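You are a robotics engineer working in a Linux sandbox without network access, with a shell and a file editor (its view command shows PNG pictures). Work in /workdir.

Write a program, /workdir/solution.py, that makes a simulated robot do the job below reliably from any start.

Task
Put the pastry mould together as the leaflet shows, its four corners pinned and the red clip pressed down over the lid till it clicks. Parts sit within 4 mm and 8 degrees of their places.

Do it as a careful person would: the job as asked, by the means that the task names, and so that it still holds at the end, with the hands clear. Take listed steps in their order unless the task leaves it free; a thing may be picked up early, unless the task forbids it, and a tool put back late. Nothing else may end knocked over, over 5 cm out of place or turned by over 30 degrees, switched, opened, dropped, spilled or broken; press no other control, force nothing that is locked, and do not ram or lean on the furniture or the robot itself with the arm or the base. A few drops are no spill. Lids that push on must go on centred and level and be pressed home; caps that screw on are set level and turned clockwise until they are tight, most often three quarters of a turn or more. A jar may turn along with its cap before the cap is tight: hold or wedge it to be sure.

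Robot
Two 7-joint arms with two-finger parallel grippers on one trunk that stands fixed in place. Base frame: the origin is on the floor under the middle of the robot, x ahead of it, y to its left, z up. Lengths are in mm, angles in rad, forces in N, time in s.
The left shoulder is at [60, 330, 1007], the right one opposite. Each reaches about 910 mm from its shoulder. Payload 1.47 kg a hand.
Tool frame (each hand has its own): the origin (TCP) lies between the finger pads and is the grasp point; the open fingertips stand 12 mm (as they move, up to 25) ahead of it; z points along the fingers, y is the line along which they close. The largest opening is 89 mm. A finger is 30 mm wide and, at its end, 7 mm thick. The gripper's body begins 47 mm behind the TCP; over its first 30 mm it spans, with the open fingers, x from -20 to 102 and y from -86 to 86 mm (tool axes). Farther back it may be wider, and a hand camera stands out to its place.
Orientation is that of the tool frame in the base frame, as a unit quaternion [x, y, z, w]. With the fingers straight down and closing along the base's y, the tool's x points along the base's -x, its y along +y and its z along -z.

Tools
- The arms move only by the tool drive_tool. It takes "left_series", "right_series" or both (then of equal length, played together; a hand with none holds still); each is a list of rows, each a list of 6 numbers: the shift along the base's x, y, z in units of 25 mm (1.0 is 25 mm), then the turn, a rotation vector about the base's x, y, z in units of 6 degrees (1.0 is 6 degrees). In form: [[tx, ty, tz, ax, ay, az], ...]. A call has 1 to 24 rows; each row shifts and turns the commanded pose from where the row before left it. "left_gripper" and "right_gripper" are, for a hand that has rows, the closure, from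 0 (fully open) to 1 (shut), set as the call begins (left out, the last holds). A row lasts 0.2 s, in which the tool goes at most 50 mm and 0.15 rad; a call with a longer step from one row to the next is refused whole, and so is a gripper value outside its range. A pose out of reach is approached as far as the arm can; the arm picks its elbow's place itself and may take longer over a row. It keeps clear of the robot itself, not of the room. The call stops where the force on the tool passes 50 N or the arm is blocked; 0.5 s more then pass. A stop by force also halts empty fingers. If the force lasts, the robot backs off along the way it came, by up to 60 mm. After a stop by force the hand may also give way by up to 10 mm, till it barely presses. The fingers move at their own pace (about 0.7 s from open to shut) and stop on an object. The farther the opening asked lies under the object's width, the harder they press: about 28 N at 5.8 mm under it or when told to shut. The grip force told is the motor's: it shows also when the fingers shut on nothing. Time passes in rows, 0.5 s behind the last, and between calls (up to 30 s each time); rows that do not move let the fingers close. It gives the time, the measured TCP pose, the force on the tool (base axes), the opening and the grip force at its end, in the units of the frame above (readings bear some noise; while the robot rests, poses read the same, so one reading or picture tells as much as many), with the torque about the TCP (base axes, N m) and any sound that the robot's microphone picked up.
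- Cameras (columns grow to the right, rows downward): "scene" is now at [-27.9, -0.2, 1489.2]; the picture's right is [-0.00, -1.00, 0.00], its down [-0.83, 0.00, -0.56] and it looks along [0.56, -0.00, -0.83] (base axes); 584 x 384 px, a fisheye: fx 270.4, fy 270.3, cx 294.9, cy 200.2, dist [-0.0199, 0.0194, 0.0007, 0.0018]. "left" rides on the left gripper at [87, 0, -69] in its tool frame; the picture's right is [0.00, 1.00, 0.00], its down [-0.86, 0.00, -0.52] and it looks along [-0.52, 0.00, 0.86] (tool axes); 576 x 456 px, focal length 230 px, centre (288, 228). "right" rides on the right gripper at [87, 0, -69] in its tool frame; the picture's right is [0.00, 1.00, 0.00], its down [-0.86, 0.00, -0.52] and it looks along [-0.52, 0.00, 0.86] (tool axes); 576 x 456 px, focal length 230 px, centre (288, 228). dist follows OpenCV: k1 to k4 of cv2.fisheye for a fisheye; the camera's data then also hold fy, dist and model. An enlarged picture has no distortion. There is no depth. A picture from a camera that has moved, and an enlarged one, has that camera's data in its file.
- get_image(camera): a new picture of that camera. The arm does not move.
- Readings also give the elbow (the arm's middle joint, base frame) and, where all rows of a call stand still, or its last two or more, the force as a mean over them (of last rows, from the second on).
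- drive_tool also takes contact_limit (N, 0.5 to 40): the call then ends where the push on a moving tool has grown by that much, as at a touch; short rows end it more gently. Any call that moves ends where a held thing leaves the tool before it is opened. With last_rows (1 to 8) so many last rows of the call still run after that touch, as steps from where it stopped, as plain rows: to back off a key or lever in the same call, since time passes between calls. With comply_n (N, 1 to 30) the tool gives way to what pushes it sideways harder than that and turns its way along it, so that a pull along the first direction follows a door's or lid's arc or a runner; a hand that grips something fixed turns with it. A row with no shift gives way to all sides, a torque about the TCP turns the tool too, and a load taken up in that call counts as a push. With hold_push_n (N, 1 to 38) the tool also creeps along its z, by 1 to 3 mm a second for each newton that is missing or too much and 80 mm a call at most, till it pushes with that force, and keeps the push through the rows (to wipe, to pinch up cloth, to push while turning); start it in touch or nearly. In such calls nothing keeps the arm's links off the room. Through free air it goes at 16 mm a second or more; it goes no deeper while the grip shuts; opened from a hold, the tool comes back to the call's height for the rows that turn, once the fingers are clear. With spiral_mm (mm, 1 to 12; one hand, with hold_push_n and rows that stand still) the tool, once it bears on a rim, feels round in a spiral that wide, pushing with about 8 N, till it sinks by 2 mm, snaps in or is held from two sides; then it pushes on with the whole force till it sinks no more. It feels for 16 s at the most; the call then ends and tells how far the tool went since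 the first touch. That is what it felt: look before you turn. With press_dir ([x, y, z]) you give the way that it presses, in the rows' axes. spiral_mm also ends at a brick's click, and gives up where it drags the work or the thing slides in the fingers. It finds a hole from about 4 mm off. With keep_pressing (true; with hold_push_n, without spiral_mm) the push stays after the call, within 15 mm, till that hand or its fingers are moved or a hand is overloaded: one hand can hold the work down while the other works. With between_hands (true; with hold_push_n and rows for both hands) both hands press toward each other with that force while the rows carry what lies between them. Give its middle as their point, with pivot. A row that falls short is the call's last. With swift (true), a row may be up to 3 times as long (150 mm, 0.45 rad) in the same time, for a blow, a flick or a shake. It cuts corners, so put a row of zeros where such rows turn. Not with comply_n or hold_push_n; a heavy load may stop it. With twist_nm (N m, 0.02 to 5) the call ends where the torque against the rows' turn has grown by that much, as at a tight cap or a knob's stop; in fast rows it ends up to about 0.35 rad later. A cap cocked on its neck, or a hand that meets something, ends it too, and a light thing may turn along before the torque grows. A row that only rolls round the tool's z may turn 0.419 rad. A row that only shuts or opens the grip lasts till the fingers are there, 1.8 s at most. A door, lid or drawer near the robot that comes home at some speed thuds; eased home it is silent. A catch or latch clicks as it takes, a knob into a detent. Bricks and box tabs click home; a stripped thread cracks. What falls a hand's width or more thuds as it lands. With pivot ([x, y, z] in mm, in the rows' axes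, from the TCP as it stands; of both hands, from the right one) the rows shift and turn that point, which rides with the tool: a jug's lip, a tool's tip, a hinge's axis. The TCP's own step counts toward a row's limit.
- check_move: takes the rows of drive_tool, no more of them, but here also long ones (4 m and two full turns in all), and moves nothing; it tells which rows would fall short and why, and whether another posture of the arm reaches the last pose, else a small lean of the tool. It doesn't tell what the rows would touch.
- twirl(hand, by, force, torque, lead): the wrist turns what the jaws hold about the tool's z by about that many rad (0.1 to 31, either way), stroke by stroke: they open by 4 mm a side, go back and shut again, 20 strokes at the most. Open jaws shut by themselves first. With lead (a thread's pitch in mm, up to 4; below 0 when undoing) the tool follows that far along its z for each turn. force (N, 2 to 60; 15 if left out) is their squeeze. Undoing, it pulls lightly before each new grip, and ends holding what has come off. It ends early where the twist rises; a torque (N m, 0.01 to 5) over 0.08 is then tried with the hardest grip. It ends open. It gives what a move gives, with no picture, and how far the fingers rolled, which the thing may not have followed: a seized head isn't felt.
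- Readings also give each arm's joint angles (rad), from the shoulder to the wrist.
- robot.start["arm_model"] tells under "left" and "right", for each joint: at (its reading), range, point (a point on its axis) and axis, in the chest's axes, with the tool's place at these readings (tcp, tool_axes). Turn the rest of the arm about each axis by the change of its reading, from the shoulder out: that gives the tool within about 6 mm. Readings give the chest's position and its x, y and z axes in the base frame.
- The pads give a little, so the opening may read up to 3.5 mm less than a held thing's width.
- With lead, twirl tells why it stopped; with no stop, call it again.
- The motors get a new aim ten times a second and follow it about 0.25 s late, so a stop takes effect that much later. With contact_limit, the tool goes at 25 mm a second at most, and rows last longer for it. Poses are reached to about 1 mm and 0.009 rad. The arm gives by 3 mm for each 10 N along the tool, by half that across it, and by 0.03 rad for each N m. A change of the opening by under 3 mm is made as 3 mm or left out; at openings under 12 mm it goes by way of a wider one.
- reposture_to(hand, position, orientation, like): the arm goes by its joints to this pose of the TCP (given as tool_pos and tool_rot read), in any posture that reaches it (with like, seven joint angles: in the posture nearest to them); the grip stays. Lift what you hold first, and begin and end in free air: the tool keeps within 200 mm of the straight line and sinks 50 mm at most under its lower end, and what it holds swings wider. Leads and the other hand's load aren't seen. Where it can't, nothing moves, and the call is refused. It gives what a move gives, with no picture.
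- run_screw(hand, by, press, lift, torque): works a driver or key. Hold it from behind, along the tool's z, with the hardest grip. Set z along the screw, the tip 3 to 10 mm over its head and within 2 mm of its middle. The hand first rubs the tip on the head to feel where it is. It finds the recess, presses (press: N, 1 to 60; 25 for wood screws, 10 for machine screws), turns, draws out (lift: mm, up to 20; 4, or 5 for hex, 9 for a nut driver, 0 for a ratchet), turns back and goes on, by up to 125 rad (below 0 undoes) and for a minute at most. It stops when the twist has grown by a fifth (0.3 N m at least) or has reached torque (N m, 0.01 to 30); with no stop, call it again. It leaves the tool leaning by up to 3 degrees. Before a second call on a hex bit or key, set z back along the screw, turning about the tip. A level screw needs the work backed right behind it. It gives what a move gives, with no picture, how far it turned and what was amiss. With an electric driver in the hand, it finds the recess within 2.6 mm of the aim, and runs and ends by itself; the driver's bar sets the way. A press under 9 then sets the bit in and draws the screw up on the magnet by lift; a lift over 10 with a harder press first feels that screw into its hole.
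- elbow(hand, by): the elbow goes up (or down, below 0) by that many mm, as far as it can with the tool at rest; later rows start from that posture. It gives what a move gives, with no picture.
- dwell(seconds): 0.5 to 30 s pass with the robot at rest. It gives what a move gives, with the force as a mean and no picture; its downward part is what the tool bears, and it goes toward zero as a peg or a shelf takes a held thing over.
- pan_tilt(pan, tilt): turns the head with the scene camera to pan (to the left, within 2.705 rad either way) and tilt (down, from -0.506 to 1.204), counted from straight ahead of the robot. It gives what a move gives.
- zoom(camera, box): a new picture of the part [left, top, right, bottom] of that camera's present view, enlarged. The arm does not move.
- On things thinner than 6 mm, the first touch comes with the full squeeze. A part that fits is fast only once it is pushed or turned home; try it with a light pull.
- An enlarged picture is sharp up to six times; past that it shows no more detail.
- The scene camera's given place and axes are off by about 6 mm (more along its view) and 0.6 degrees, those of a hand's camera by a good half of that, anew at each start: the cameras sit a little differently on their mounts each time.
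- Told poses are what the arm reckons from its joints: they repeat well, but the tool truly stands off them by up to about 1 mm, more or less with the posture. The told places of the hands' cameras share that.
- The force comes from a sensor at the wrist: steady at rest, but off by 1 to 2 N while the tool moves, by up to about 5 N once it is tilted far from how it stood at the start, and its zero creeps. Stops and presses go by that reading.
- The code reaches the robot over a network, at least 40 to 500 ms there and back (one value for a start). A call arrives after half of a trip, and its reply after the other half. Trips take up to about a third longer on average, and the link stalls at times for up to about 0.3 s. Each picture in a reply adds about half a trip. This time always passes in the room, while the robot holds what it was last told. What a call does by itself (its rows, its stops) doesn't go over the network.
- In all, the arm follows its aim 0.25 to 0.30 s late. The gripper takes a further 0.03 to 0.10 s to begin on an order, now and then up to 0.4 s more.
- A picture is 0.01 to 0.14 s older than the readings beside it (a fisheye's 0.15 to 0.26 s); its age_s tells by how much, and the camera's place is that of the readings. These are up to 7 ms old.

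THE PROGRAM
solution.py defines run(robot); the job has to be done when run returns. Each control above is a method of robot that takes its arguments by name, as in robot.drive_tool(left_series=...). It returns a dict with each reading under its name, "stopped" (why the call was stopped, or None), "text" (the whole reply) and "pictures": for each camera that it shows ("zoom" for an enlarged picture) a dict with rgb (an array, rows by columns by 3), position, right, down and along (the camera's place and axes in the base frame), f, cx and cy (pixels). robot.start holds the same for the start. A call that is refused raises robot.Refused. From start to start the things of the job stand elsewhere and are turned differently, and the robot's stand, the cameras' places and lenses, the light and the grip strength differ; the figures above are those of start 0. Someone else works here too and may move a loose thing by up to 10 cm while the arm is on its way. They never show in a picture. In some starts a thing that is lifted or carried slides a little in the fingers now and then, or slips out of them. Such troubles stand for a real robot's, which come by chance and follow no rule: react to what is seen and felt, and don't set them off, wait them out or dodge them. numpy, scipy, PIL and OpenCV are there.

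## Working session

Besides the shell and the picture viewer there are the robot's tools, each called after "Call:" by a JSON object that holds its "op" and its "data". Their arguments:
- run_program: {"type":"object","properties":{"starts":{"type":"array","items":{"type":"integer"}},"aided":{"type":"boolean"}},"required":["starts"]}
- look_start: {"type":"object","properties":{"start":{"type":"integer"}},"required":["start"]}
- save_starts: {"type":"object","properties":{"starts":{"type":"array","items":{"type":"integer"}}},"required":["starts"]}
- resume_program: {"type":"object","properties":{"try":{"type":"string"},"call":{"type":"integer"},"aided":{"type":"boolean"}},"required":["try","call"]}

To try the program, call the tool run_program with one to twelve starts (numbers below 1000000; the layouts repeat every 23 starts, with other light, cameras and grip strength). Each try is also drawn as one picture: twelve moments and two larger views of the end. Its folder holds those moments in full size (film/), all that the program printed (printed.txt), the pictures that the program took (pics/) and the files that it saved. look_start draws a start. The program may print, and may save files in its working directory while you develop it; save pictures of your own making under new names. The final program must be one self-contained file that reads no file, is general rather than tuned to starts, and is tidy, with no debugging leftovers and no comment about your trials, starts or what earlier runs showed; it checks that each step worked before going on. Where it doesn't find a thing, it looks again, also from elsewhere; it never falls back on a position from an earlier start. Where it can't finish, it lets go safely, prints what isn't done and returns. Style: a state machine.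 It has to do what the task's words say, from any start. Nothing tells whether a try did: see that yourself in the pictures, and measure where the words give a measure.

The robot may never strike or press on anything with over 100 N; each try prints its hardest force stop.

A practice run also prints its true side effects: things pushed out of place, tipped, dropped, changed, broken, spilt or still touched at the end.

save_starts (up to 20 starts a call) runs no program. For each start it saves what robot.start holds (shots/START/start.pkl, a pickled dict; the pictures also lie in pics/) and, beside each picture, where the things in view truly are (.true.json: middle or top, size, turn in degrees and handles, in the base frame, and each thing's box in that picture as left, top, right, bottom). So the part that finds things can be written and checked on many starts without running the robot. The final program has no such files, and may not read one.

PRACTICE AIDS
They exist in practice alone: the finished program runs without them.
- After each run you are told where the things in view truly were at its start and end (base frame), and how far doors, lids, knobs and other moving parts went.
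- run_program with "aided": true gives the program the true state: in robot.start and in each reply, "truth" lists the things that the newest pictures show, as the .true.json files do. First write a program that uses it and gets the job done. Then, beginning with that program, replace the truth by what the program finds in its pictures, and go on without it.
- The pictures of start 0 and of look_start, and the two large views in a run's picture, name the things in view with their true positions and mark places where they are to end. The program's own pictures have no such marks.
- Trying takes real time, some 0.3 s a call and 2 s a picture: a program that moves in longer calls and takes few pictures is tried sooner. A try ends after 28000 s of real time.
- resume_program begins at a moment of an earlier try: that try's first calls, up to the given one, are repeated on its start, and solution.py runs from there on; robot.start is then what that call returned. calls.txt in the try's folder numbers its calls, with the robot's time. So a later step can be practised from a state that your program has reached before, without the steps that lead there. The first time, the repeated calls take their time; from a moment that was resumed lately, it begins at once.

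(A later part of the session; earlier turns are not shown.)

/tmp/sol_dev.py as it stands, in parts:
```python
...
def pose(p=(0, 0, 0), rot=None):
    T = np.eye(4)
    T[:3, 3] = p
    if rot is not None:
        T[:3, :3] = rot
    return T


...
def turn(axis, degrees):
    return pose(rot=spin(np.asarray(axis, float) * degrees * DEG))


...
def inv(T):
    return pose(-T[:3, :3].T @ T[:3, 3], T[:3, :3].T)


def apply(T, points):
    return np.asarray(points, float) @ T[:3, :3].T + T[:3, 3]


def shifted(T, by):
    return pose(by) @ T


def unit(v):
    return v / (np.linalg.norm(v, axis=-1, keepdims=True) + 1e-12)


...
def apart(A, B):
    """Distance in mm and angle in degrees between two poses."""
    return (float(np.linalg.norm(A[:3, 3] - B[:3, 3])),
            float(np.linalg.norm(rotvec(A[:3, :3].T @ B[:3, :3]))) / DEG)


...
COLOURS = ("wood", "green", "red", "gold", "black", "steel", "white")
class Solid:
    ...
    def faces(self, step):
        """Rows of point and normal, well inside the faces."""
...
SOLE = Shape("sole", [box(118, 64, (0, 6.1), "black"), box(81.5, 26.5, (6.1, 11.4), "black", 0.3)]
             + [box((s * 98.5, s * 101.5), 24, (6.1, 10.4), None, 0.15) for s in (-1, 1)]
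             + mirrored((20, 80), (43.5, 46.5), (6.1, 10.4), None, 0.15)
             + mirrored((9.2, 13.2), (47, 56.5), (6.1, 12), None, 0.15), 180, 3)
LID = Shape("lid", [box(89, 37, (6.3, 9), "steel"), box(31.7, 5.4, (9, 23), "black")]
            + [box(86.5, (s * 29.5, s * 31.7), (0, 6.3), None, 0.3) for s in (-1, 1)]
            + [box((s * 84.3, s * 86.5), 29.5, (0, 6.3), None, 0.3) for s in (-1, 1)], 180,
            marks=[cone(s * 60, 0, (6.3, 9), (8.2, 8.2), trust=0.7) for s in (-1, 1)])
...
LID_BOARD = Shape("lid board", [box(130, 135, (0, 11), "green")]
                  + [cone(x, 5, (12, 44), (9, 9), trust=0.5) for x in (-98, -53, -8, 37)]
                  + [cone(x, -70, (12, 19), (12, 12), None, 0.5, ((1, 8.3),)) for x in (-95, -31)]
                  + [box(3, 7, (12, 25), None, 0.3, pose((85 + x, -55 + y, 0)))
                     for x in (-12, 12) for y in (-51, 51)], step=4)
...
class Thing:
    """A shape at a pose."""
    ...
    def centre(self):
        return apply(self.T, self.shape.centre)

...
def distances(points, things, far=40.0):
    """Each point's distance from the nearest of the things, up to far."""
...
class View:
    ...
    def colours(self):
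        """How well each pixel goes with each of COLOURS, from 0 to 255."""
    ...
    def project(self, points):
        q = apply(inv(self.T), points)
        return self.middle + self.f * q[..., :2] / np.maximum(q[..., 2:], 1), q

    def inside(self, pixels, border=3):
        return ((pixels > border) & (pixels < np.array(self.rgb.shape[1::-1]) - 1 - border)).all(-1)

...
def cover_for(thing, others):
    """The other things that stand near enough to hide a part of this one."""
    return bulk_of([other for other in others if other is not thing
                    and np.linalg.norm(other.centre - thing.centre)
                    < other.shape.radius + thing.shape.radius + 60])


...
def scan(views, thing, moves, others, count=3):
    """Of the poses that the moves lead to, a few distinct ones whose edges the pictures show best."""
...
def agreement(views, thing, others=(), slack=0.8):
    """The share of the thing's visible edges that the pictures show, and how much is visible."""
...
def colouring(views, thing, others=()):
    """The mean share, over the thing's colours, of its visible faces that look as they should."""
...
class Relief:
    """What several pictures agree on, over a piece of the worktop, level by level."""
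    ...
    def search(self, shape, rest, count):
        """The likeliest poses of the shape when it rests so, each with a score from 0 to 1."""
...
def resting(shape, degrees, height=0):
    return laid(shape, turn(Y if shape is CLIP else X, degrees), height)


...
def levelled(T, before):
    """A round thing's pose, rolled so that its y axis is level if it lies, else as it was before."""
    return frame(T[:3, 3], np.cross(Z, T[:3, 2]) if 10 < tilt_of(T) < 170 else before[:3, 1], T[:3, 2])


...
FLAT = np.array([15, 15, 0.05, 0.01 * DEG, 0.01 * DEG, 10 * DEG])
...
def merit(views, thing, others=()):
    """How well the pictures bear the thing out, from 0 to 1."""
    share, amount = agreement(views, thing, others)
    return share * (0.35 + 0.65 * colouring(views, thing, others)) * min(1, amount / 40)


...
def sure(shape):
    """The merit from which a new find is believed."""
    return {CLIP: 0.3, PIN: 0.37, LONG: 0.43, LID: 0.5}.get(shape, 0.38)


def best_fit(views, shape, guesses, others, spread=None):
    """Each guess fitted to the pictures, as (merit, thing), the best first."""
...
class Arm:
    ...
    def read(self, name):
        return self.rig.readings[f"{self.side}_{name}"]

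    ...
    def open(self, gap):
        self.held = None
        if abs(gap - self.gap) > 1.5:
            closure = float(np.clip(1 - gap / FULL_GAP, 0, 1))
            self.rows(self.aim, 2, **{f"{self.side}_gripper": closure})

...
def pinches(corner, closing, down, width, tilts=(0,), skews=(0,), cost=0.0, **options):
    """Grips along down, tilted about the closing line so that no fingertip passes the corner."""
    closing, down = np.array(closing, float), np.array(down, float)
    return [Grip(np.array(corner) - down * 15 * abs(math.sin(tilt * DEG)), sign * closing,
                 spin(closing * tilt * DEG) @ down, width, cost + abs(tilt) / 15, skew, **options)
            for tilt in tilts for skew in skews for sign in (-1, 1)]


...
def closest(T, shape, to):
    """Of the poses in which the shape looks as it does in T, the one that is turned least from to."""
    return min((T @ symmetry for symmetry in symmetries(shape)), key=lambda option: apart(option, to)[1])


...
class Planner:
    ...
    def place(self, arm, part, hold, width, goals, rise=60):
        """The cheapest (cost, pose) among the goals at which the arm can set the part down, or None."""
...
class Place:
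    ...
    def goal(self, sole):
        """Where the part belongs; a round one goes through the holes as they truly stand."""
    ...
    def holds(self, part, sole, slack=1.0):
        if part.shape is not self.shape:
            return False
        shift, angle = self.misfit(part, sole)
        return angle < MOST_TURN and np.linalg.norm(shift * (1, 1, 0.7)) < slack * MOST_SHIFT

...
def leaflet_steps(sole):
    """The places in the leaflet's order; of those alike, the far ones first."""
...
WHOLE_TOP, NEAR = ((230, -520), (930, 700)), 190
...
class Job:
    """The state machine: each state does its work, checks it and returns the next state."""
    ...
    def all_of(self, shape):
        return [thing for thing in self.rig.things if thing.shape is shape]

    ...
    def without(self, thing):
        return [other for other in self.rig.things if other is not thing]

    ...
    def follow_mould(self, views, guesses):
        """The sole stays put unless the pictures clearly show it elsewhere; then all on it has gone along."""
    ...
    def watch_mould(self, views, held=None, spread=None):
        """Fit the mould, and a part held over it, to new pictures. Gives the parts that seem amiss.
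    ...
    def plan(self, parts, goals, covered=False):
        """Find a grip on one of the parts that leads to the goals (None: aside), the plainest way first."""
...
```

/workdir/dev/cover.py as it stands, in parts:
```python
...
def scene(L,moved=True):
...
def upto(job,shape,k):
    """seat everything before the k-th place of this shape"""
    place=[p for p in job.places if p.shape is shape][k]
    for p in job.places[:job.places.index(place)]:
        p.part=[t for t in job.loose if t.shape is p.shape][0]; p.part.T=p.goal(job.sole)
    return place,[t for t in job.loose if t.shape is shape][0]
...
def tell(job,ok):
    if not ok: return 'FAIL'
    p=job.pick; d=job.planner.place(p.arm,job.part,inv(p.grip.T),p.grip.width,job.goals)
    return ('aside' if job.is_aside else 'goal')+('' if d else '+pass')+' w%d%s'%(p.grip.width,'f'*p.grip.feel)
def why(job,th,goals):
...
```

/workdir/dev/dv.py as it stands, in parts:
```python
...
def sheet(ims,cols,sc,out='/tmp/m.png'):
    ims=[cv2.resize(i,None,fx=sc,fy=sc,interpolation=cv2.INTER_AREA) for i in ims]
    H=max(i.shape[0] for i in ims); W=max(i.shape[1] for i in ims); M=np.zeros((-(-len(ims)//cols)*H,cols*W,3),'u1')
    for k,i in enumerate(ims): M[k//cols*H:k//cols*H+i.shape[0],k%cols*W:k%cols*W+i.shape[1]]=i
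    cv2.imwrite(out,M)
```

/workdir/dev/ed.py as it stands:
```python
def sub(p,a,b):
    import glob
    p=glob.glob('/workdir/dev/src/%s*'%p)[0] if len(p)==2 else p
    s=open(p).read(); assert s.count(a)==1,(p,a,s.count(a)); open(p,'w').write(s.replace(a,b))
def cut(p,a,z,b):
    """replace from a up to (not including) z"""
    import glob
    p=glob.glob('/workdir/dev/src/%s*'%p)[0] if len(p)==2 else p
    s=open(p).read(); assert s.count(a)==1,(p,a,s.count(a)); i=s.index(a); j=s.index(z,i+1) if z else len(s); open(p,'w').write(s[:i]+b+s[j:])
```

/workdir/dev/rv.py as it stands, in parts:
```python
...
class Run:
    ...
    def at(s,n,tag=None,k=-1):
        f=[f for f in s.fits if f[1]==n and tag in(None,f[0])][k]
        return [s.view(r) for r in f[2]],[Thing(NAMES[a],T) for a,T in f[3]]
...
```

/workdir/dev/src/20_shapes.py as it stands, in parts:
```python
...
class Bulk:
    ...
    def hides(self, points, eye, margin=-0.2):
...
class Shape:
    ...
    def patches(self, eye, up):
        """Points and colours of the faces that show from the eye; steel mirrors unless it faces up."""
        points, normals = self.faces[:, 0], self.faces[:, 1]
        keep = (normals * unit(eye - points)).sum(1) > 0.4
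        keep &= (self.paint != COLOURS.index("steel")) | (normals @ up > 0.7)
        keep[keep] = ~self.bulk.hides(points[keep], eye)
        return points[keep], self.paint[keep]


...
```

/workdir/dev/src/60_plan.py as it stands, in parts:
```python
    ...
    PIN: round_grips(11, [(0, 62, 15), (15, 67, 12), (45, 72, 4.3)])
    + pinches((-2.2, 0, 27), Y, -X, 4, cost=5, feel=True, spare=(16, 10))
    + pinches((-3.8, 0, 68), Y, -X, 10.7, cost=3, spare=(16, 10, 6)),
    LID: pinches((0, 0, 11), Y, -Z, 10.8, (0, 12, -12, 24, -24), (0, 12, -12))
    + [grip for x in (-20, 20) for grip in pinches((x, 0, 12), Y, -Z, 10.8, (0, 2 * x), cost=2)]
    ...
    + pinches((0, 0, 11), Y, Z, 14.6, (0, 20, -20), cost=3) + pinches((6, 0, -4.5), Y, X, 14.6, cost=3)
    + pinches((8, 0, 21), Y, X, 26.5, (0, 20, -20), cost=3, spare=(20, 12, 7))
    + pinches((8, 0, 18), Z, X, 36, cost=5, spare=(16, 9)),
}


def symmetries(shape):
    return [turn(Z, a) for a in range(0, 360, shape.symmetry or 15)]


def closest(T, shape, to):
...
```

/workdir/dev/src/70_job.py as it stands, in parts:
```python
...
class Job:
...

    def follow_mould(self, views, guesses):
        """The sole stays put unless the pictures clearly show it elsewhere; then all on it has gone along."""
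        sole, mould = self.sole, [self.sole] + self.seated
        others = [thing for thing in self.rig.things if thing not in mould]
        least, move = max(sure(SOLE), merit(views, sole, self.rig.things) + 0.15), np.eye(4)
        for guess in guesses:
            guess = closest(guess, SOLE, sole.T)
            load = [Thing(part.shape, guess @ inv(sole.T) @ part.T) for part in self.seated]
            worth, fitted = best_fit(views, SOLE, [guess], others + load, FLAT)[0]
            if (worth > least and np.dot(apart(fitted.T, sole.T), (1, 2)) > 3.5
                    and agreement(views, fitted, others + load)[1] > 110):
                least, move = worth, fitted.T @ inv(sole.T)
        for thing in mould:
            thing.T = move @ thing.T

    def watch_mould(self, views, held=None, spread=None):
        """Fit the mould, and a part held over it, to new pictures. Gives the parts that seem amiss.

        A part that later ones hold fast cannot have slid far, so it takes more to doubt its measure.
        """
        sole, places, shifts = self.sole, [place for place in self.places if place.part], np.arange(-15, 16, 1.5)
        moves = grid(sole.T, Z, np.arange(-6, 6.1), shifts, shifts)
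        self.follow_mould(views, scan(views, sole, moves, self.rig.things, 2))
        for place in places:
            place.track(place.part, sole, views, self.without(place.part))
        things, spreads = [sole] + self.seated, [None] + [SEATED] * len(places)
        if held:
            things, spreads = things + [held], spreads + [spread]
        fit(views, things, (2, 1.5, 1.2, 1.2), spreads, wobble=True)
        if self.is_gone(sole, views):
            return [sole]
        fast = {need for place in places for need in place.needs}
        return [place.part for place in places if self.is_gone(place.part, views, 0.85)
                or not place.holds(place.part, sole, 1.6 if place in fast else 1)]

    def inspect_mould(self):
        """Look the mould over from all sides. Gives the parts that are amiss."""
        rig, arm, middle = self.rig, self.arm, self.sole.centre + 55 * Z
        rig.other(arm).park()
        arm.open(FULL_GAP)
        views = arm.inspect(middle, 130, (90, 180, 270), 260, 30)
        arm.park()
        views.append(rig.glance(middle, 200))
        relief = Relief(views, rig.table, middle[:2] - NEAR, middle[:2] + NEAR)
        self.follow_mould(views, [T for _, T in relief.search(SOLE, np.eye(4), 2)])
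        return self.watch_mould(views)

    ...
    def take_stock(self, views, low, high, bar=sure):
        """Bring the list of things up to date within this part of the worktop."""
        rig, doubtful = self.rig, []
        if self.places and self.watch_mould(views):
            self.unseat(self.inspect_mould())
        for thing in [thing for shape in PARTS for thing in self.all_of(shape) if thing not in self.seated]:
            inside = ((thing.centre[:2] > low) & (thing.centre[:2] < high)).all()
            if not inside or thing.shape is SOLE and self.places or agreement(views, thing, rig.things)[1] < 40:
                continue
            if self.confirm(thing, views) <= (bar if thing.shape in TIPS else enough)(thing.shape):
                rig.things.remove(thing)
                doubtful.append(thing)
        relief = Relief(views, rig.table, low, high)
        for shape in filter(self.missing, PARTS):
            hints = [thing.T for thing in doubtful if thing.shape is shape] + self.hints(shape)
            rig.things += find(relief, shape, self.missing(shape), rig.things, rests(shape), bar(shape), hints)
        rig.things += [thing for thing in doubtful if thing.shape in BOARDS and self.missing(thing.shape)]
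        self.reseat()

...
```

View /tmp/m.png

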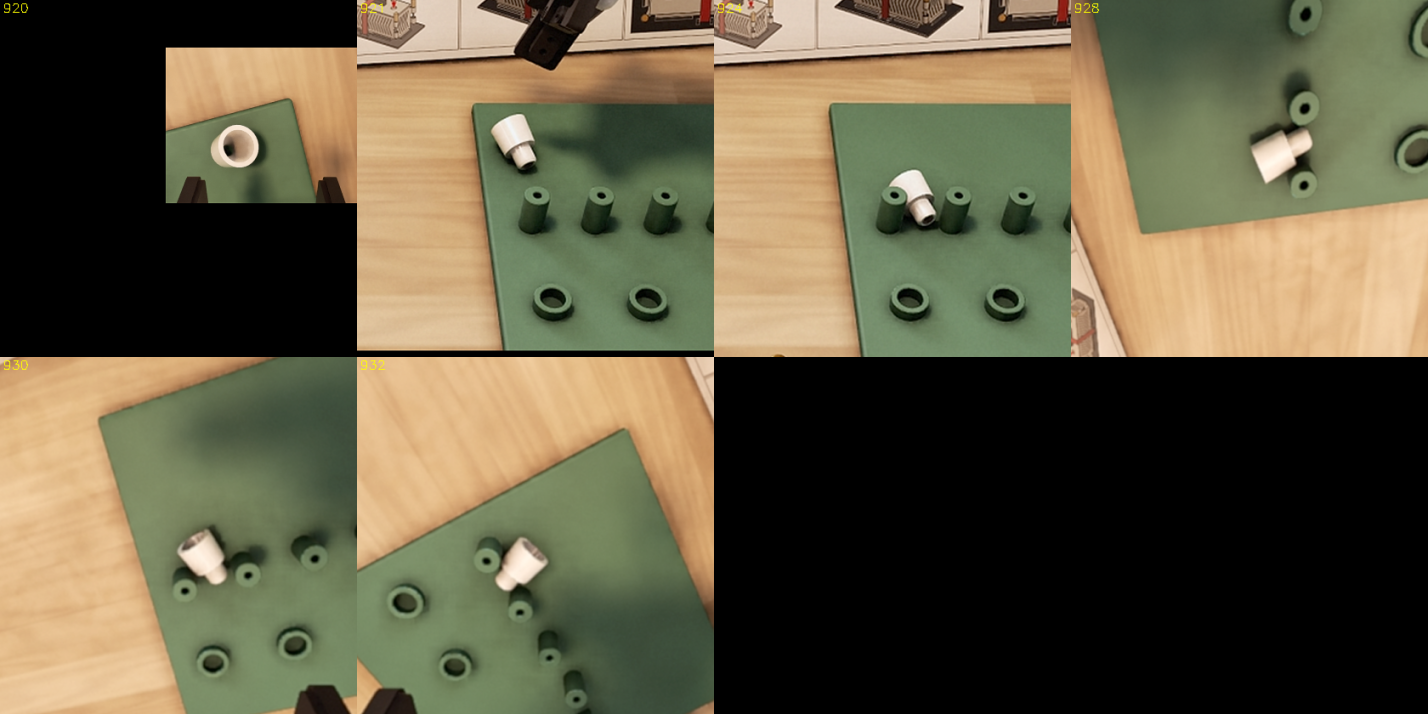

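```bash
cd /workdir; cat dev/ed.py; cat dev/cover.py; cat dev/mb.sh
```

```text
def sub(p,a,b):
    import glob
    p=glob.glob('/workdir/dev/src/%s*'%p)[0] if len(p)==2 else p
    s=open(p).read(); assert s.count(a)==1,(p,a,s.count(a)); open(p,'w').write(s.replace(a,b))
def cut(p,a,z,b):
    """replace from a up to (not including) z"""
    import glob
    p=glob.glob('/workdir/dev/src/%s*'%p)[0] if len(p)==2 else p
    s=open(p).read(); assert s.count(a)==1,(p,a,s.count(a)); i=s.index(a); j=s.index(z,i+1) if z else len(s); open(p,'w').write(s[:i]+b+s[j:])
# planner coverage: cover.py shape tip n [layout]
exec(open('/workdir/dev/det.py').read().split("if __name__")[0])
NAMES={s.name:s for s in (SOLE,LONG,SHORT,PIN,LID,CHIMNEY,CLIP,WALL_BOARD,LID_BOARD,LEAFLET)}
def scene(L,moved=True):
    job=Job(Fake(L)); things,low,inside=pickle.load(open('/workdir/data/scene%d.pkl'%L,'rb'))
    job.rig.things=[Thing(NAMES[n],T) for n,T in things]; job.worktop=job.rig.worktop=Worktop.__new__(Worktop); job.worktop.low,job.worktop.inside=low,inside
    for t in job.rig.things:
        if not t.shape.symmetry: t.T=levelled(t.T,np.eye(4))
    for a in job.rig.arms:
        job.rig.readings.update({a.side+'_tool_pos':a.home[:3,3],a.side+'_tool_rot':Rotation.from_matrix(a.home[:3,:3]).as_quat(),a.side+'_joint angles':a.chain.postures([a.home])[0][0]}); a.aim=a.T
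    if moved:
        job.sole.T=job.free_spots(job.sole,turn(Z,90),30)[0]; job.places=leaflet_steps(job.sole)
    return job
def upto(job,shape,k):
    """seat everything before the k-th place of this shape"""
    place=[p for p in job.places if p.shape is shape][k]
    for p in job.places[:job.places.index(place)]:
        p.part=[t for t in job.loose if t.shape is p.shape][0]; p.part.T=p.goal(job.sole)
    return place,[t for t in job.loose if t.shape is shape][0]
def scatter(job,th,tip,rnd):
    s=job.sole.centre
    while True:
        T=pose((rnd.uniform(s[0]-90,720),rnd.uniform(*((s[1]-150,520) if th.shape in(LONG,SHORT) else (-380,s[1]+180))),740))@turn(Z,rnd.uniform(0,360))@resting(th.shape,tip)
        boards=[b for b in job.rig.things if b.shape in BASES[1:]]
        for up in(0,12):
            P=apply(shifted(T,up*Z),th.shape.skin)
            if job.worktop.inset(P).min()>0 and distances(P+.5*Z,job.without(th)).min()>.4 and distances(P+Z,[t for t in job.without(th) if t not in boards]).min()>1 and(not up or (distances(P*(1,1,0)+745*Z,boards)<0).mean()>.8):
                th.T=shifted(T,up*Z)
                if not th.shape.symmetry: th.T=levelled(th.T,np.eye(4))
                return
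def tell(job,ok):
    if not ok: return 'FAIL'
    p=job.pick; d=job.planner.place(p.arm,job.part,inv(p.grip.T),p.grip.width,job.goals)
    return ('aside' if job.is_aside else 'goal')+('' if d else '+pass')+' w%d%s'%(p.grip.width,'f'*p.grip.feel)
def why(job,th,goals):
    from collections import Counter
    pl=job.planner; c=Counter(); best={}
    for p in pl.picks(th):
        tool=p.tool(th); g=p.grip; key='%s w%d lean%d'%(p.arm.side[0],g.width,round(lean_of(tool),-1))
        if pl.opening(p,th,1.2) is None:
            T=backed(tool,3.5*g.feel); h=hand_shape(round(g.gaps[-1])); P=[apply(backed(T,d),h.skin) for d in(0,12,30,70)]+[apply(tool,hand_shape(round(g.width)).skin)]
            l=[(min((distances(q,[t])-h.margin).min() for q in P[:4])-1.2*(t.shape not in BASES and t is not th),t.shape.name if t is not th else 'self') for t in job.rig.things]+[(min((q[:,2]-740-h.margin).min() for q in P[:4]),'table')]
            d,n=min(l); r=n if d<0 else 'closed/skew'
            best[key,r]=max(best.get((key,r),-99),round(d,1))
        else: r='OK' if pl.place(p.arm,th,inv(g.T),g.width,goals) else 'OKpass' if pl.meeting(p.arm,th,inv(g.T),g.width,goals) else 'no onward'
        c[key,r]+=1
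    for k,v in c.items(): print('  ',*k,v,best.get(k,''))
if __name__=='__main__':
    from collections import Counter
    N=int(sys.argv[1])
    for a in sys.argv[2:]:
        name,tip=a.split(':'); shape=globals()[name]; rnd=np.random.default_rng(1); c=Counter(); t0=time.time(); bad=[]
        for k in range(N):
            job=scene((6,9,13,8)[k%4]); n=len([p for p in job.places if p.shape is shape]); place,th=upto(job,shape,rnd.integers(n)); scatter(job,th,float(tip),rnd)
            r=tell(job,job.plan([th],[place.goal(job.sole)])); c[r]+=1
            if r=='FAIL':
                o=min(job.without(th),key=lambda t:distances(th.skin+2*Z,[t],99).min()+20*(t.shape in BASES[1:] and th.skin[:,2].min()>748))
                bad.append('%d(%d,%d %s %.0f)'%(k,*th.centre[:2],o.shape.name,distances(th.skin+2*Z,[o],99).min()))
        print(a,dict(c),'%.1fs'%((time.time()-t0)/N),*bad,flush=True)
#!/bin/bash
# mb.sh "L S slip move scat" ...  : run mocks two at a time, then summarise
cd /workdir; printf '%s\n' "$@" | xargs -P2 -I{} sh -c 'OMP_NUM_THREADS=1 timeout 2400 python3 dev/mock.py {} >/dev/null 2>/tmp/mock_err_$$.txt'
for a in "$@"; do set -- $a; d=/tmp/mock/$1_$2; echo "$1_$2: $(tail -2 $d/printed.txt | tr '\n' ' ') slips $(grep -c '\*\* slipped' $d/log.txt) troubles $(grep -c '!! TROUBLE' $d/log.txt) bugs $(grep -c '!! BUG' $d/log.txt) coll $(grep -c 'COLLISION' $d/log.txt) wrong $(grep -c WRONG $d/log.txt) reach $(grep -c 'OUT OF' $d/log.txt) follow $(grep -c 'sole followed' $d/log.txt)/$(grep -c 'sole moved' $d/log.txt) drop $(grep -c DROPPED $d/log.txt)"; done
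```

```bash
cd /workdir; cat > dev/wedge.py <<'E'
# lying round part that has rolled against something on the lid board or the mould: wedge.py SHAPE tip N
exec(open('/workdir/dev/cover.py').read().split("if __name__")[0])
from collections import Counter
shape=globals()[sys.argv[1]]; tip=float(sys.argv[2]); N=int(sys.argv[3]); rnd=np.random.default_rng(2); c=Counter(); bad=[]; t0=time.time()
for k in range(N):
    job=scene((6,9,13,8)[k%4]); n=len([p for p in job.places if p.shape is shape]); place,th=upto(job,shape,rnd.integers(n))
    B=job.all_of(LID_BOARD)[0]; onb=k%3>0
    while True:
        base=B if onb else job.sole
        T=pose((*(base.centre[:2]+rnd.uniform(-1,1,2)*(120 if onb else 150)),740+12*onb))@turn(Z,rnd.uniform(0,360))@resting(shape,tip)
        P=apply(T,shape.skin); d=distances(P+.6*Z,job.without(th)).min()
        if 0.3<d and distances(P[P[:,2]>P[:,2].min()+3],job.without(th)).min()<1.2: break
    th.T=levelled(T,np.eye(4))
    r=tell(job,job.plan([th],[place.goal(job.sole)])); c[r]+=1
    if r=='FAIL': bad.append('%d%s'%(k,np.round(apply(inv(base.T),th.centre)[:2]).tolist())+'BS'[1-onb])
    if r=='FAIL' and len(sys.argv)>4: print(bad[-1]); why(job,th,[place.goal(job.sole)])
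print(dict(c),'%.1fs'%((time.time()-t0)/N),*bad)
E
OMP_NUM_THREADS=1 timeout 550 python3 dev/wedge.py CHIMNEY 86 36 & OMP_NUM_THREADS=1 timeout 550 python3 dev/wedge.py PIN 90 24; wait
```

```text
Traceback (most recent call last):
Traceback (most recent call last):
  File "/workdir/dev/wedge.py", line 2, in <module>
    exec(open('/workdir/dev/cover.py').read().split("if __name__")[0])
    ~~~~^^^^^^^^^^^^^^^^^^^^^^^^^^^^^^^^^^^^^^^^^^^^^^^^^^^^^^^^^^^^^^
  File "<string>", line 2
    exec(open('/workdir/dev/det.py').read().split("
                                                  ^
SyntaxError: unterminated string literal (detected at line 2)
  File "/workdir/dev/wedge.py", line 2, in <module>
    exec(open('/workdir/dev/cover.py').read().split("if __name__")[0])
    ~~~~^^^^^^^^^^^^^^^^^^^^^^^^^^^^^^^^^^^^^^^^^^^^^^^^^^^^^^^^^^^^^^
  File "<string>", line 2
    exec(open('/workdir/dev/det.py').read().split("
                                                  ^
SyntaxError: unterminated string literal (detected at line 2)
```

```bash
cd /workdir; sed -i "2s/.*/exec(open('\/workdir\/dev\/cover.py').read().rsplit('if __name__',1)[0])/" dev/wedge.py; OMP_NUM_THREADS=1 timeout 550 python3 dev/wedge.py CHIMNEY 86 36 & OMP_NUM_THREADS=1 timeout 550 python3 dev/wedge.py PIN 90 24; wait
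```

```text
{'FAIL': 9, 'goal+pass w4f': 11, 'goal w11': 4} 1.4s 0[124.0, 2.0]S 1[46.0, -77.0]B 5[60.0, -1.0]B 7[-11.0, -26.0]B 8[-7.0, 23.0]B 13[-75.0, 11.0]B 14[-80.0, -51.0]B 20[104.0, -68.0]B 23[-72.0, 1.0]B
{'FAIL': 10, 'goal+pass w14': 4, 'goal w26': 15, 'aside w26': 5, 'goal+pass w36': 2} 3.4s 0[-116.0, -115.0]S 1[52.0, -11.0]B 7[28.0, -15.0]B 9[-50.0, 82.0]S 10[1.0, 25.0]B 11[-72.0, -9.0]B 15[130.0, 44.0]S 21[-113.0, 75.0]S 22[-52.0, -27.0]B 26[-21.0, -13.0]B
```

```bash
cd /workdir; cat > /tmp/e.py <<'E'
exec(open('/workdir/dev/ed.py').read())
cut('60','    + pinches((-2.2, 0, 27), Y, -X, 4','    LID: pinches','''    + [grip for z, cost in ((27, 5), (40, 8), (12, 8), (-3, 10)) for grip in
       pinches((-2.2, 0, z), Y, -X, 4, cost=cost, feel=True, spare=(16, 10))]
    + [grip for z, cost in ((68, 3), (52, 7), (85, 7)) for grip in
       pinches((-3.8, 0, z), Y, -X, 10.7, cost=cost, spare=(16, 10, 6))]
    + [grip for y in (0, 11.5, -11.5) for grip in pinches((-3, y, 40), Z, -X, 79.6, cost=11, spare=(9,))],
''')
cut('60','    + pinches((8, 0, 21), Y, X, 26.5','}\n\n\ndef symm','''    + pinches((8, 0, 21), Y, X, 26.5, (0, 20, -20), cost=3, spare=(20, 12, 7))
    + [grip for z in (21, 33, 43) for grip in pinches((4, 0, z), Y, X, 26.5, cost=3 + z / 8, spare=(12, 7))]
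    + [grip for depth, y in ((8, 0), (4, 11), (4, -11)) for grip in
       pinches((depth, y, 18), Z, X, 36, cost=5 + abs(y) / 4, spare=(16, 9))],
''')
cut('70','    def follow_mould','    def watch_mould','''    def follow_mould(self, views, guesses, gain, shift):
        """The sole stays put unless the pictures show it better by gain, and more than shift away.

        All that is seated on it has then gone along.
        """
        sole, mould = self.sole, [self.sole] + self.seated
        others = [thing for thing in self.rig.things if thing not in mould]
        least, move = max(sure(SOLE), merit(views, sole, self.rig.things) + gain), np.eye(4)
        for guess in guesses:
            guess = closest(guess, SOLE, sole.T)
            load = [Thing(part.shape, guess @ inv(sole.T) @ part.T) for part in self.seated]
            worth, fitted = best_fit(views, SOLE, [guess], others + load, FLAT)[0]
            if (worth > least and np.dot(apart(fitted.T, sole.T), (1, 2)) > shift
                    and agreement(views, fitted, others + load)[1] > 110):
                least, move = worth, fitted.T @ inv(sole.T)
        for thing in mould:
            thing.T = move @ thing.T

''')
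sub('70','self.follow_mould(views, scan(views, sole, moves, self.rig.things, 2))','self.follow_mould(views, scan(views, sole, moves, self.rig.things, 2), 0.15, 6)')
sub('70','''        self.follow_mould(views, [T for _, T in relief.search(SOLE, np.eye(4), 2)])''','''        self.follow_mould(views, [self.sole.T] + [T for _, T in relief.search(SOLE, np.eye(4), 2)], 0.04, 1.2)''')
sub('70','''        if self.places and self.watch_mould(views):
''','''        if self.places and (self.watch_mould(views) or self.attempts[self.place] % 3 == 2):
''')
E
python3 /tmp/e.py; OMP_NUM_THREADS=1 timeout 550 python3 dev/wedge.py CHIMNEY 86 36 & OMP_NUM_THREADS=1 timeout 550 python3 dev/wedge.py PIN 90 24; wait
```

```text
{'FAIL': 6, 'goal+pass w4f': 13, 'aside w10': 1, 'goal w11': 4} 2.9s 0[124.0, 2.0]S 1[46.0, -77.0]B 5[60.0, -1.0]B 8[-7.0, 23.0]B 20[104.0, -68.0]B 23[-72.0, 1.0]B
{'aside+pass w26': 6, 'goal+pass w14': 4, 'goal w26': 15, 'aside w26': 2, 'aside w36': 6, 'FAIL': 1, 'goal+pass w36': 2} 6.0s 11[-72.0, -9.0]B
```

```bash
cd /workdir; OMP_NUM_THREADS=1 timeout 550 python3 dev/wedge.py PIN 90 24 why | cut -c1-100 | awk '/^[0-9]/{print; n=0; next} /no onward|OK/{print; next} {if ($NF>-2.5 && n++<6) print}'
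```

```text
0[124.0, 2.0]S
   l w4 lean20 short wall 8 -2.2
   r w4 lean20 short wall 8 -2.2
   l w4 lean30 table 6 -0.7
   l w79 lean20 closed/skew 2 0.5
   l w79 lean20 table 2 -0.9
   r w79 lean20 closed/skew 2 0.5
1[46.0, -77.0]B
   l w4 lean30 OKpass 3 
   r w4 lean30 OKpass 3 
5[60.0, -1.0]B
8[-7.0, 23.0]B
   r w10 lean0 lid 4 -0.6
20[104.0, -68.0]B
   r w79 lean20 clip 12 -0.1
   r w79 lean30 clip 10 -1.4
   r w79 lean30 lid board 2 -0.4
23[-72.0, 1.0]B
   l w11 lean50 lid board 5 -1.9
   r w11 lean50 lid board 4 -1.9
   r w4 lean0 lid 2 -1.4
   r w4 lean20 lid 4 -2.3
   r w79 lean0 pin 6 -2.4
   r w79 lean20 lid 4 -1.7
```

```bash
cd /workdir; cat > dev/fm2.py <<'E'
# inspect_mould's sole correction on recorded four-view looks: fm2.py i/k
exec(open('/workdir/dev/dv.py').read()); exec(open('/workdir/dev/rv.py').read()); cv2.setNumThreads(1)
i,k=map(int,sys.argv[1].split('/'))
for d in (sorted(glob.glob('/workdir/runs/027_*'))+sorted(glob.glob('/workdir/runs/024_*')))[i::k]:
    r=Run(d); fs=[f for f in r.fits if f[0]=='watch' and len(f[2])==4]
    for f in fs[::max(1,len(fs)//2)][:2]:
        views,things=r.at(f[1],f[0],0)
        for v in views: v.mount.error=v.fitted
        job=Job.__new__(Job); job.rig=type('R',(),{})(); job.rig.things=things; sole=job.sole; T0=sole.T
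        job.places=leaflet_steps(sole)
        for p in job.places: p.part=next((t for t in things if p.holds(t,sole,2)),None)
        poses={t:t.T for t in things}; mid=sole.centre
        rel=Relief(views,740,mid[:2]-NEAR,mid[:2]+NEAR); gs=[T for _,T in rel.search(SOLE,np.eye(4),2)]; out=[]
        for dx,dy in((0,0),(3.9,0),(-3.9,0),(0,3),(2,-2)):
            for t in things: t.T=poses[t]
            sole.T=shifted(T0,(dx,dy,0)); job.follow_mould(views,[sole.T]+gs,0.04,1.2); out.append((sole.T-T0)[:2,3].round(1))
        print(d[-13:],f[1],T0[:2,3],*out,flush=True)
E
OMP_NUM_THREADS=1 timeout 560 python3 dev/fm2.py 0/2 > /tmp/o0 2>&1 & OMP_NUM_THREADS=1 timeout 560 python3 dev/fm2.py 1/2 > /tmp/o1 2>&1; wait; cat /tmp/o0 /tmp/o1
```

```text
s/027_start46 618 [448.66  -0.41] [0. 0.] [3.9 0. ] [-0.5 -0.1] [-0.4 -0.1] [-0.4 -0.1]
s/027_start57 428 [379.57  39.62] [0. 0.] [-0.5  0.4] [-0.6  0.4] [-0.5  0.4] [-0.5  0.4]
s/027_start70 464 [429.1    0.89] [0. 0.] [-0.6 -0.2] [-0.6 -0.2] [-0.6 -0.2] [-0.6 -0.2]
024_start1008 405 [358.26 -99.24] [0. 0.] [-0.   0.1] [-0.   0.1] [-0.1  0.2] [-0.1  0.2]
024_start2001 680 [380.51  41.25] [0. 0.] [-0.9 -0.2] [-1.  -0.2] [-0.9 -0.2] [-0.9 -0.2]
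024_start2006 526 [378.97  39.05] [0. 0.] [-0.4 -0. ] [-0.5 -0. ] [-0.5 -0.1] [-0.4 -0. ]
024_start3000 513 [360.3   40.98] [0. 0.] [-0.6 -0.1] [-0.6 -0.1] [-0.6 -0.1] [-0.6 -0.1]
s/027_start48 779 [439.1    0.63] [0. 0.] [ 0.1 -0.2] [ 0.1 -0.2] [ 0.1 -0.2] [ 0.1 -0.2]
s/027_start48 916 [439.1    0.63] [0. 0.] [-0.1 -0.3] [-0.2 -0.3] [-0.2 -0.3] [-0.2 -0.3]
s/027_start60 429 [420.15  40.33] [0. 0.] [0.2 0.1] [0.2 0.1] [0.2 0.1] [0.2 0.1]
s/027_start81 531 [440.82   1.62] [0. 0.] [3.9 0. ] [-0.1  0.2] [-0.1  0.2] [-0.1  0.2]
024_start1014 493 [382.49  41.39] [0. 0.] [0.1 0.1] [0.1 0.1] [0.1 0.1] [0.1 0.1]
024_start2004 456 [360.64  39.1 ] [-0.7 -0.3] [-0.5 -0.3] [-1.1 -0.3] [-0.7 -0.3] [-0.6 -0.3]
024_start2009 307 [378.88  39.71] [0. 0.] [ 0.3 -0.4] [ 1.4 -0.7] [ 0.3 -0.4] [ 0.3 -0.4]
024_start2009 446 [378.88  39.71] [0. 0.] [ 0.  -0.4] [ 0.  -0.4] [ 0.  -0.4] [ 0.  -0.4]
024_start3004 249 [378.81  39.47] [0. 0.] [ 0.2 -0.1] [ 0.1 -0.1] [ 0.1 -0.1] [ 0.1 -0.1]
024_start3004 372 [378.81  39.47] [0. 0.] [3.9 0. ] [-3.9  0. ] [0. 3.] [ 2. -2.]
```

```bash
cd /workdir; cat > /tmp/a.py <<'E'
exec(open('/workdir/dev/dv.py').read()); exec(open('/workdir/dev/rv.py').read())
for d,n in(('027_start46',618),('027_start81',531),('024_start3004',372),('027_start48',779)):
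    r=Run(d); views,things=r.at(n,'watch',0)
    for v in views: v.mount.error=v.fitted
    sole=next(t for t in things if t.shape is SOLE); oth=[t for t in things if t is not sole]
    for dx in (-.5,3.9):
        s=Thing(SOLE,shifted(sole.T,(dx,0,0)))
        print(d,dx,'agr %.2f %.0f col %.2f merit %.2f'%(*agreement(views,s,oth),colouring(views,s,oth),merit(views,s,oth)),[np.round([*agreement([v],s,oth),colouring([v],s,oth)],2).tolist() for v in views])
E
OMP_NUM_THREADS=1 python3 /tmp/a.py; sed -n 145,177p dev/src/20_shapes.py
```

```text
027_start46 -0.5 agr 0.63 275 col 0.43 merit 0.40 [[0.75, 41.16, 0.57], [0.61, 78.29, 0.94], [0.65, 43.28, 0.86], [0.52, 112.29, 0.26]]
027_start46 3.9 agr 0.42 293 col 0.92 merit 0.40 [[0.15, 50.65, 0.79], [0.25, 80.42, 0.95], [0.15, 48.49, 0.81], [0.72, 113.23, 0.95]]
027_start81 -0.5 agr 0.65 275 col 0.42 merit 0.40 [[0.71, 41.58, 0.53], [0.65, 78.28, 0.85], [0.66, 43.75, 0.77], [0.54, 111.48, 0.22]]
027_start81 3.9 agr 0.40 291 col 0.92 merit 0.38 [[0.11, 46.7, 0.82], [0.23, 80.76, 0.95], [0.13, 52.48, 0.77], [0.74, 111.47, 0.95]]
024_start3004 -0.5 agr 0.45 446 col 0.26 merit 0.23 [[0.19, 94.22, 0.26], [0.33, 114.82, 0.31], [0.6, 107.05, 0.29], [0.56, 130.21, 0.21]]
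024_start3004 3.9 agr 0.28 456 col 0.35 merit 0.16 [[0.15, 97.8, 0.22], [0.24, 113.59, 0.12], [0.25, 112.28, 0.21], [0.42, 132.15, 0.67]]
027_start48 -0.5 agr 0.66 376 col 0.77 merit 0.56 [[0.66, 78.56, 0.95], [0.64, 94.38, 0.93], [0.72, 79.6, 0.93], [0.55, 123.7, 0.37]]
027_start48 3.9 agr 0.35 404 col 0.95 merit 0.34 [[0.14, 90.58, 0.95], [0.26, 95.56, 0.95], [0.19, 92.29, 0.92], [0.65, 125.59, 0.95]]

    def __init__(self, name, solids, symmetry=360, step=2.5, marks=()):
        self.name, self.solids, self.symmetry, self.step = name, solids, symmetry, step
        self.bulk = Bulk([(self, np.eye(4))])
        self.drawn = [solid for solid in solids + list(marks) if solid.trust > 0]
        rows = [solid.edges(step) for solid in self.drawn]
        self.rims = np.concatenate(rows)
        self.trust = np.repeat([solid.trust for solid in self.drawn], [len(r) for r in rows])
        self.inner = np.repeat([solid.inner for solid in self.drawn], [len(r) for r in rows])
        self.skin = np.concatenate([solid.skin(2 * step) for solid in solids])
        painted = [solid for solid in solids if solid.colour]
        rows = [solid.faces(2 * step) for solid in painted]
        self.faces = np.concatenate(rows)
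        self.paint = np.repeat([COLOURS.index(solid.colour) for solid in painted],
                               [len(r) for r in rows])
        low, high = self.skin.min(0), self.skin.max(0)
        self.centre, self.half = (low + high) / 2, (high - low) / 2
        self.radius = np.linalg.norm(self.half)

    def outline(self, eye):
        """The edges that show from the eye."""
        facing = np.einsum("nij,nj->ni", self.rims[:, 2:], unit(eye - self.rims[:, 0])) > 0.03
        faces = facing.sum(1)
        parts = [(np.stack([self.rims[:, 0], self.rims[:, 1], self.rims[:, 2:].sum(1)], 1),
                  self.trust * np.array([0, 1, 0.5])[faces], np.where(faces == 1, self.inner, -1))]
        for solid in self.drawn:
            if solid.radii is not None and solid.half[2] > 2:
                rows = solid.flanks(eye, self.step)
                parts.append((rows, np.full(len(rows), solid.trust), np.full(len(rows), solid.inner)))
        edges = Edges(*(np.concatenate(column) for column in zip(*parts)))
        edges = edges.only(edges.weight > 0)
        return edges.only(~self.bulk.hides(edges.points, eye))
```

```bash
cd /workdir; grep -n "def faces" -A22 dev/src/20_shapes.py; cat > /tmp/a.py <<'E'
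exec(open('/workdir/dev/dv.py').read()); exec(open('/workdir/dev/rv.py').read())
ims=[]
for d,n,k in(('027_start46',618,3),('024_start3004',372,0)):
    r=Run(d); views,things=r.at(n,'watch',0)
    for v in views: v.mount.error=v.fitted
    sole=next(t for t in things if t.shape is SOLE); oth=[t for t in things if t is not sole]
    view=views[k]; cover=cover_for(sole,oth); eye=view.T[:3,3]
    points,paint=SOLE.patches(apply(inv(sole.T),eye),sole.T[2,:3]); world=apply(sole.T,points); px=view.project(world)[0]
    keep=view.inside(px)&~view.cover.hides(world,eye,.8)&~cover.hides(world,eye)
    print(len(points),keep.sum())
    im=(255*(view.rgb[...,::-1]/255.)**.6).astype('u1').copy()
    for u,w in px[keep]: cv2.circle(im,(int(u),int(w)),2,(255,0,255),-1)
    ims+=[im,np.dstack([view.colours[4]]*3)]
sheet(ims,4,.62)
E
OMP_NUM_THREADS=1 python3 /tmp/a.py
```

```text
51:    def faces(self, step):
52-        """Rows of point and normal, well inside the faces."""
53-        rows = []
54-        if self.radii is None:
55-            for a, s in itertools.product(range(3), (-1, 1)):
56-                out, one, two = s * np.eye(3)[a], np.eye(3)[a - 1], np.eye(3)[a - 2]
57-                wide = step * max(1, min(self.half[a - 1], self.half[a - 2]) / 8) ** 0.7
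58-                rows += [[out * self.half + u * one + v * two, out]
59-                         for u in spread(self.half[a - 1], wide) for v in spread(self.half[a - 2], wide)]
60-        else:
61-            for a in np.linspace(0, 2 * math.pi, max(8, int(6.3 * self.radii[0] / step)), False):
62-                out = np.array([math.cos(a), math.sin(a), 0])
63-                rows += [[out * np.mean(self.radii) + z * Z, out] for z in spread(self.half[2], step)]
64-                rows += [[out * (r - 1.3) + end * self.half * Z, end * Z]
65-                         for end, r in zip((-1, 1), self.radii)]
66-        rows = np.array(rows) @ self.T[:3, :3].T
67-        rows[:, 0] += self.T[:3, 3]
68-        return rows
69-
70-    def skin(self, step):
71-        """Points all over the surface."""
72-        lines = [np.linspace(-h, h, int(2 * h / step) + 2) for h in self.half]
73-        if self.radii is None:
138 51
72 64
```

View /tmp/m.png

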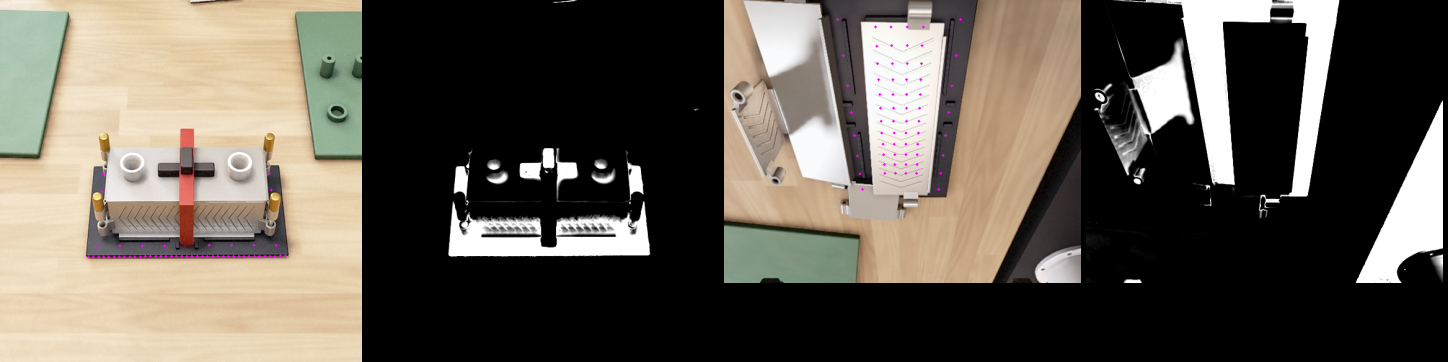

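```bash
cd /workdir; cat > /tmp/e.py <<'E'
exec(open('/workdir/dev/ed.py').read())
cut('20','        """Points and colours of the faces that show from the eye;','        keep[keep] = ~self.bulk','''        """Points and colours of the faces that show from the eye; steel and the sole mirror unless they face up."""
        points, normals = self.faces[:, 0], self.faces[:, 1]
        keep = (normals * unit(eye - points)).sum(1) > 0.4
        keep &= (self.paint != COLOURS.index("steel")) & (self is not SOLE) | (normals @ up > 0.7)
''')
E
python3 /tmp/e.py; awk 'length>118{print FILENAME": "FNR}' dev/src/*.py; OMP_NUM_THREADS=1 timeout 560 python3 dev/fm2.py 0/2 > /tmp/o0 2>&1 & OMP_NUM_THREADS=1 timeout 560 python3 dev/fm2.py 1/2 > /tmp/o1 2>&1; wait; cat /tmp/o0 /tmp/o1 | cut -c1-130; cat dev/det.py | head -50
```

```text
s/027_start46 618 [448.66  -0.41] [0. 0.] [-0.3 -0.1] [-0.5 -0.1] [-0.4 -0.1] [-0.4 -0.1]
s/027_start57 428 [379.57  39.62] [0. 0.] [-0.5  0.4] [-0.6  0.4] [-0.5  0.4] [-0.5  0.4]
s/027_start70 464 [429.1    0.89] [0. 0.] [-0.6 -0.2] [-0.6 -0.2] [-0.6 -0.2] [-0.6 -0.2]
024_start1008 405 [358.26 -99.24] [0. 0.] [-0.   0.1] [-0.   0.1] [-0.1  0.2] [-0.1  0.2]
024_start2001 680 [380.51  41.25] [0. 0.] [-0.9 -0.2] [-1.  -0.2] [-0.9 -0.2] [-0.9 -0.2]
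024_start2006 526 [378.97  39.05] [0. 0.] [-0.4 -0. ] [-0.5 -0. ] [-0.5 -0.1] [-0.4 -0. ]
024_start3000 513 [360.3   40.98] [0. 0.] [-0.6 -0.1] [-0.6 -0.1] [-0.6 -0.1] [-0.6 -0.1]
s/027_start48 779 [439.1    0.63] [0. 0.] [ 0.1 -0.2] [ 0.1 -0.2] [ 0.1 -0.2] [ 0.1 -0.2]
s/027_start48 916 [439.1    0.63] [0. 0.] [-0.1 -0.3] [-0.2 -0.3] [-0.2 -0.3] [-0.2 -0.3]
s/027_start60 429 [420.15  40.33] [0. 0.] [0.2 0.1] [0.2 0.1] [0.2 0.1] [0.2 0.1]
s/027_start81 531 [440.82   1.62] [0. 0.] [-0.1  0.2] [-0.1  0.2] [-0.1  0.2] [-0.1  0.2]
024_start1014 493 [382.49  41.39] [0. 0.] [0.1 0.1] [0.1 0.1] [0.1 0.1] [0.1 0.1]
024_start2004 456 [360.64  39.1 ] [-0.7 -0.3] [-0.5 -0.3] [-1.1 -0.3] [-0.7 -0.3] [-0.6 -0.3]
024_start2009 307 [378.88  39.71] [ 1.4 -0.7] [ 1.5 -0.7] [ 1.4 -0.7] [ 1.4 -0.7] [ 1.4 -0.7]
024_start2009 446 [378.88  39.71] [0. 0.] [ 0.  -0.4] [ 1.  -0.7] [ 1.  -0.7] [ 1.  -0.7]
024_start3004 249 [378.81  39.47] [0. 0.] [ 0.2 -0.1] [ 0.1 -0.1] [ 0.1 -0.1] [ 0.1 -0.1]
024_start3004 372 [378.81  39.47] [0. 0.] [3.9 0. ] [-3.9  0. ] [0. 3.] [ 2. -2.]
# offline detection test: det.py starts...
exec(open('/workdir/dev/dv.py').read())
cv2.setNumThreads(1)
class Fake:
    class Refused(Exception): pass
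    def __init__(s,n): s.start=pickle.load(open(f'/workdir/shots/{n}/start.pkl','rb'))
def near(th,truth):
    c=[(np.linalg.norm(th.centre-t['centre']),t) for t in truth if SH.get(t['name']) is th.shape]
    if not c: return ''
    d,t=min(c,key=lambda e:e[0]); dy=(yaw_of(th.T)-t['yaw']+180)%360-180
    if th.shape.symmetry<360: dy=(dy+90)%180-90 if th.shape.symmetry else 0
    bad=d>7 or abs(tilt_of(th.T)-t['tilt'])>6 or abs(dy)>3
    return '[BAD d%.0f t%.0f/%d dy%.0f]'%(d,tilt_of(th.T),t['tilt'],dy) if bad else ''
if __name__=='__main__':
  for s in map(int,sys.argv[1:]):
    views,truth,mounts=load(s); t0=time.time()
    job=Job(Fake(s)); rig=job.rig; rig.head,rig.left.mount,rig.right.mount=mounts['scene'],mounts['left'],mounts['right']
    vs=[v for v in views if v.tag in('scene','survey')]
    ok=job.first_sight(vs); job.take_stock(vs,*WHOLE_TOP)
    print(s,ok,len(rig.things),' '.join('%s%s%.2f'%(t.shape.name[:2],near(t,truth) if t.shape not in BASES[1:] else '',merit(vs,t,rig.things)) for t in rig.things if t.shape is not LEAFLET).replace('0.','.'),'leaf',job.all_of(LEAFLET)[0].T[:2,3].round(),round(yaw_of(job.all_of(LEAFLET)[0].T)),'%.0fs'%(time.time()-t0),flush=True)
    pickle.dump(([(t.shape.name,t.T) for t in rig.things],rig.worktop.low,rig.worktop.inside),open('/workdir/data/scene%d.pkl'%s,'wb'))
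```

```bash
cd /workdir; sed -i 's/2)\], 0.04, 1.2)/2)], 0.04, 1.8)/' dev/src/70_job.py; grep -n "0.04, 1.8" dev/src/70_job.py; (OMP_NUM_THREADS=1 timeout 560 python3 dev/det.py 0 1 2 4 5 6 7 > /tmp/o0 2>&1 & OMP_NUM_THREADS=1 timeout 560 python3 dev/det.py 8 9 12 13 17 19 > /tmp/o1 2>&1; wait); cat /tmp/o0 /tmp/o1 | cut -c1-150
```

```text
210:        self.follow_mould(views, [self.sole.T] + [T for _, T in relief.search(SOLE, np.eye(4), 2)], 0.04, 1.8)
0 True 16 so.65 li.52 wa.59 li.72 cl.51 lo.56 lo.55 sh.52 sh.53 pi.61 pi.59 pi.58 pi.60 ch.64 ch.58 leaf [ 857. -233.] -85 21s
1 True 16 so.71 li.55 wa.72 li.75 cl.53 lo.53 lo.57 sh.62 sh.58 pi.54 pi.52 pi.53 pi.51 ch.66 ch.61 leaf [ 856. -161.] -88 20s
2 True 16 so.67 li.51 wa.68 li.71 cl.52 lo.66 lo.63 sh.64 sh.57 pi.61 pi.61 pi.55 pi.53 ch.67 ch.59 leaf [ 861. -205.] -85 26s
4 True 16 so.67 li.45 wa.74 li.68 cl.47 lo.68 lo.64 sh.64 sh.49 pi.51 pi.51 pi.49 pi.47 ch.63 ch.50 leaf [812. -42.] -91 32s
5 True 16 so.68 li.54 wa.64 li.62 cl.49 lo.66 lo.54 sh.59 sh.55 pi.57 pi.52 pi.52 pi.52 ch.54 ch.53 leaf [ 774. -136.] -91 36s
6 True 16 so.70 li.54 wa.60 li.73 cl.53 lo.67 lo.51 sh.63 sh.60 pi.56 pi.54 pi.52 pi.50 ch.64 ch.58 leaf [ 777. -136.] -93 29s
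7 True 16 so.64 li.49 wa.75 li.71 cl.49 lo.67 lo.64 sh.56 sh.51 pi.55 pi.56 pi.55 pi.50 ch.59 ch.54 leaf [846. -34.] -91 25s
8 True 16 so.66 li.53 wa.68 li.69 cl.53 lo.65 lo.59 sh.64 sh.60 pi.61 pi.59 pi.57 pi.53 ch.58 ch.50 leaf [ 857. -213.] -84 24s
9 True 16 so.71 li.51 wa.79 li.68 cl.49 lo.62 lo.51 sh.66 sh.62 pi.57 pi.51 pi.52 pi.50 ch.67 ch.61 leaf [799. -45.] -90 29s
12 True 16 so.65 li.46 wa.69 li.63 cl.48 lo.64 lo.64 sh.66 sh.45 pi.50 pi.48 pi.47 pi.47 ch.56 ch.52 leaf [ 801. -188.] -91 30s
13 True 16 so.64 li.37 wa.65 li.60 cl.42 lo.62 lo.56 sh.44 sh.47 pi.55 pi.48 pi.48 pi.46 ch.66 ch.57 leaf [790. -82.] -95 39s
17 True 16 so.60 li.49 wa.72 li.66 cl.44 lo.57 lo.60 sh.58 sh.57 pi.62 pi.60 pi.56 pi.56 ch.60 ch.55 leaf [912. -21.] -94 26s
19 True 16 so.70 li.44 wa.74 li.68 cl.48 lo.64 lo.66 sh.62 sh.58 pi.58 pi.58 pi.56 pi.53 ch.71 ch.60 leaf [815. -54.] -94 20s
```

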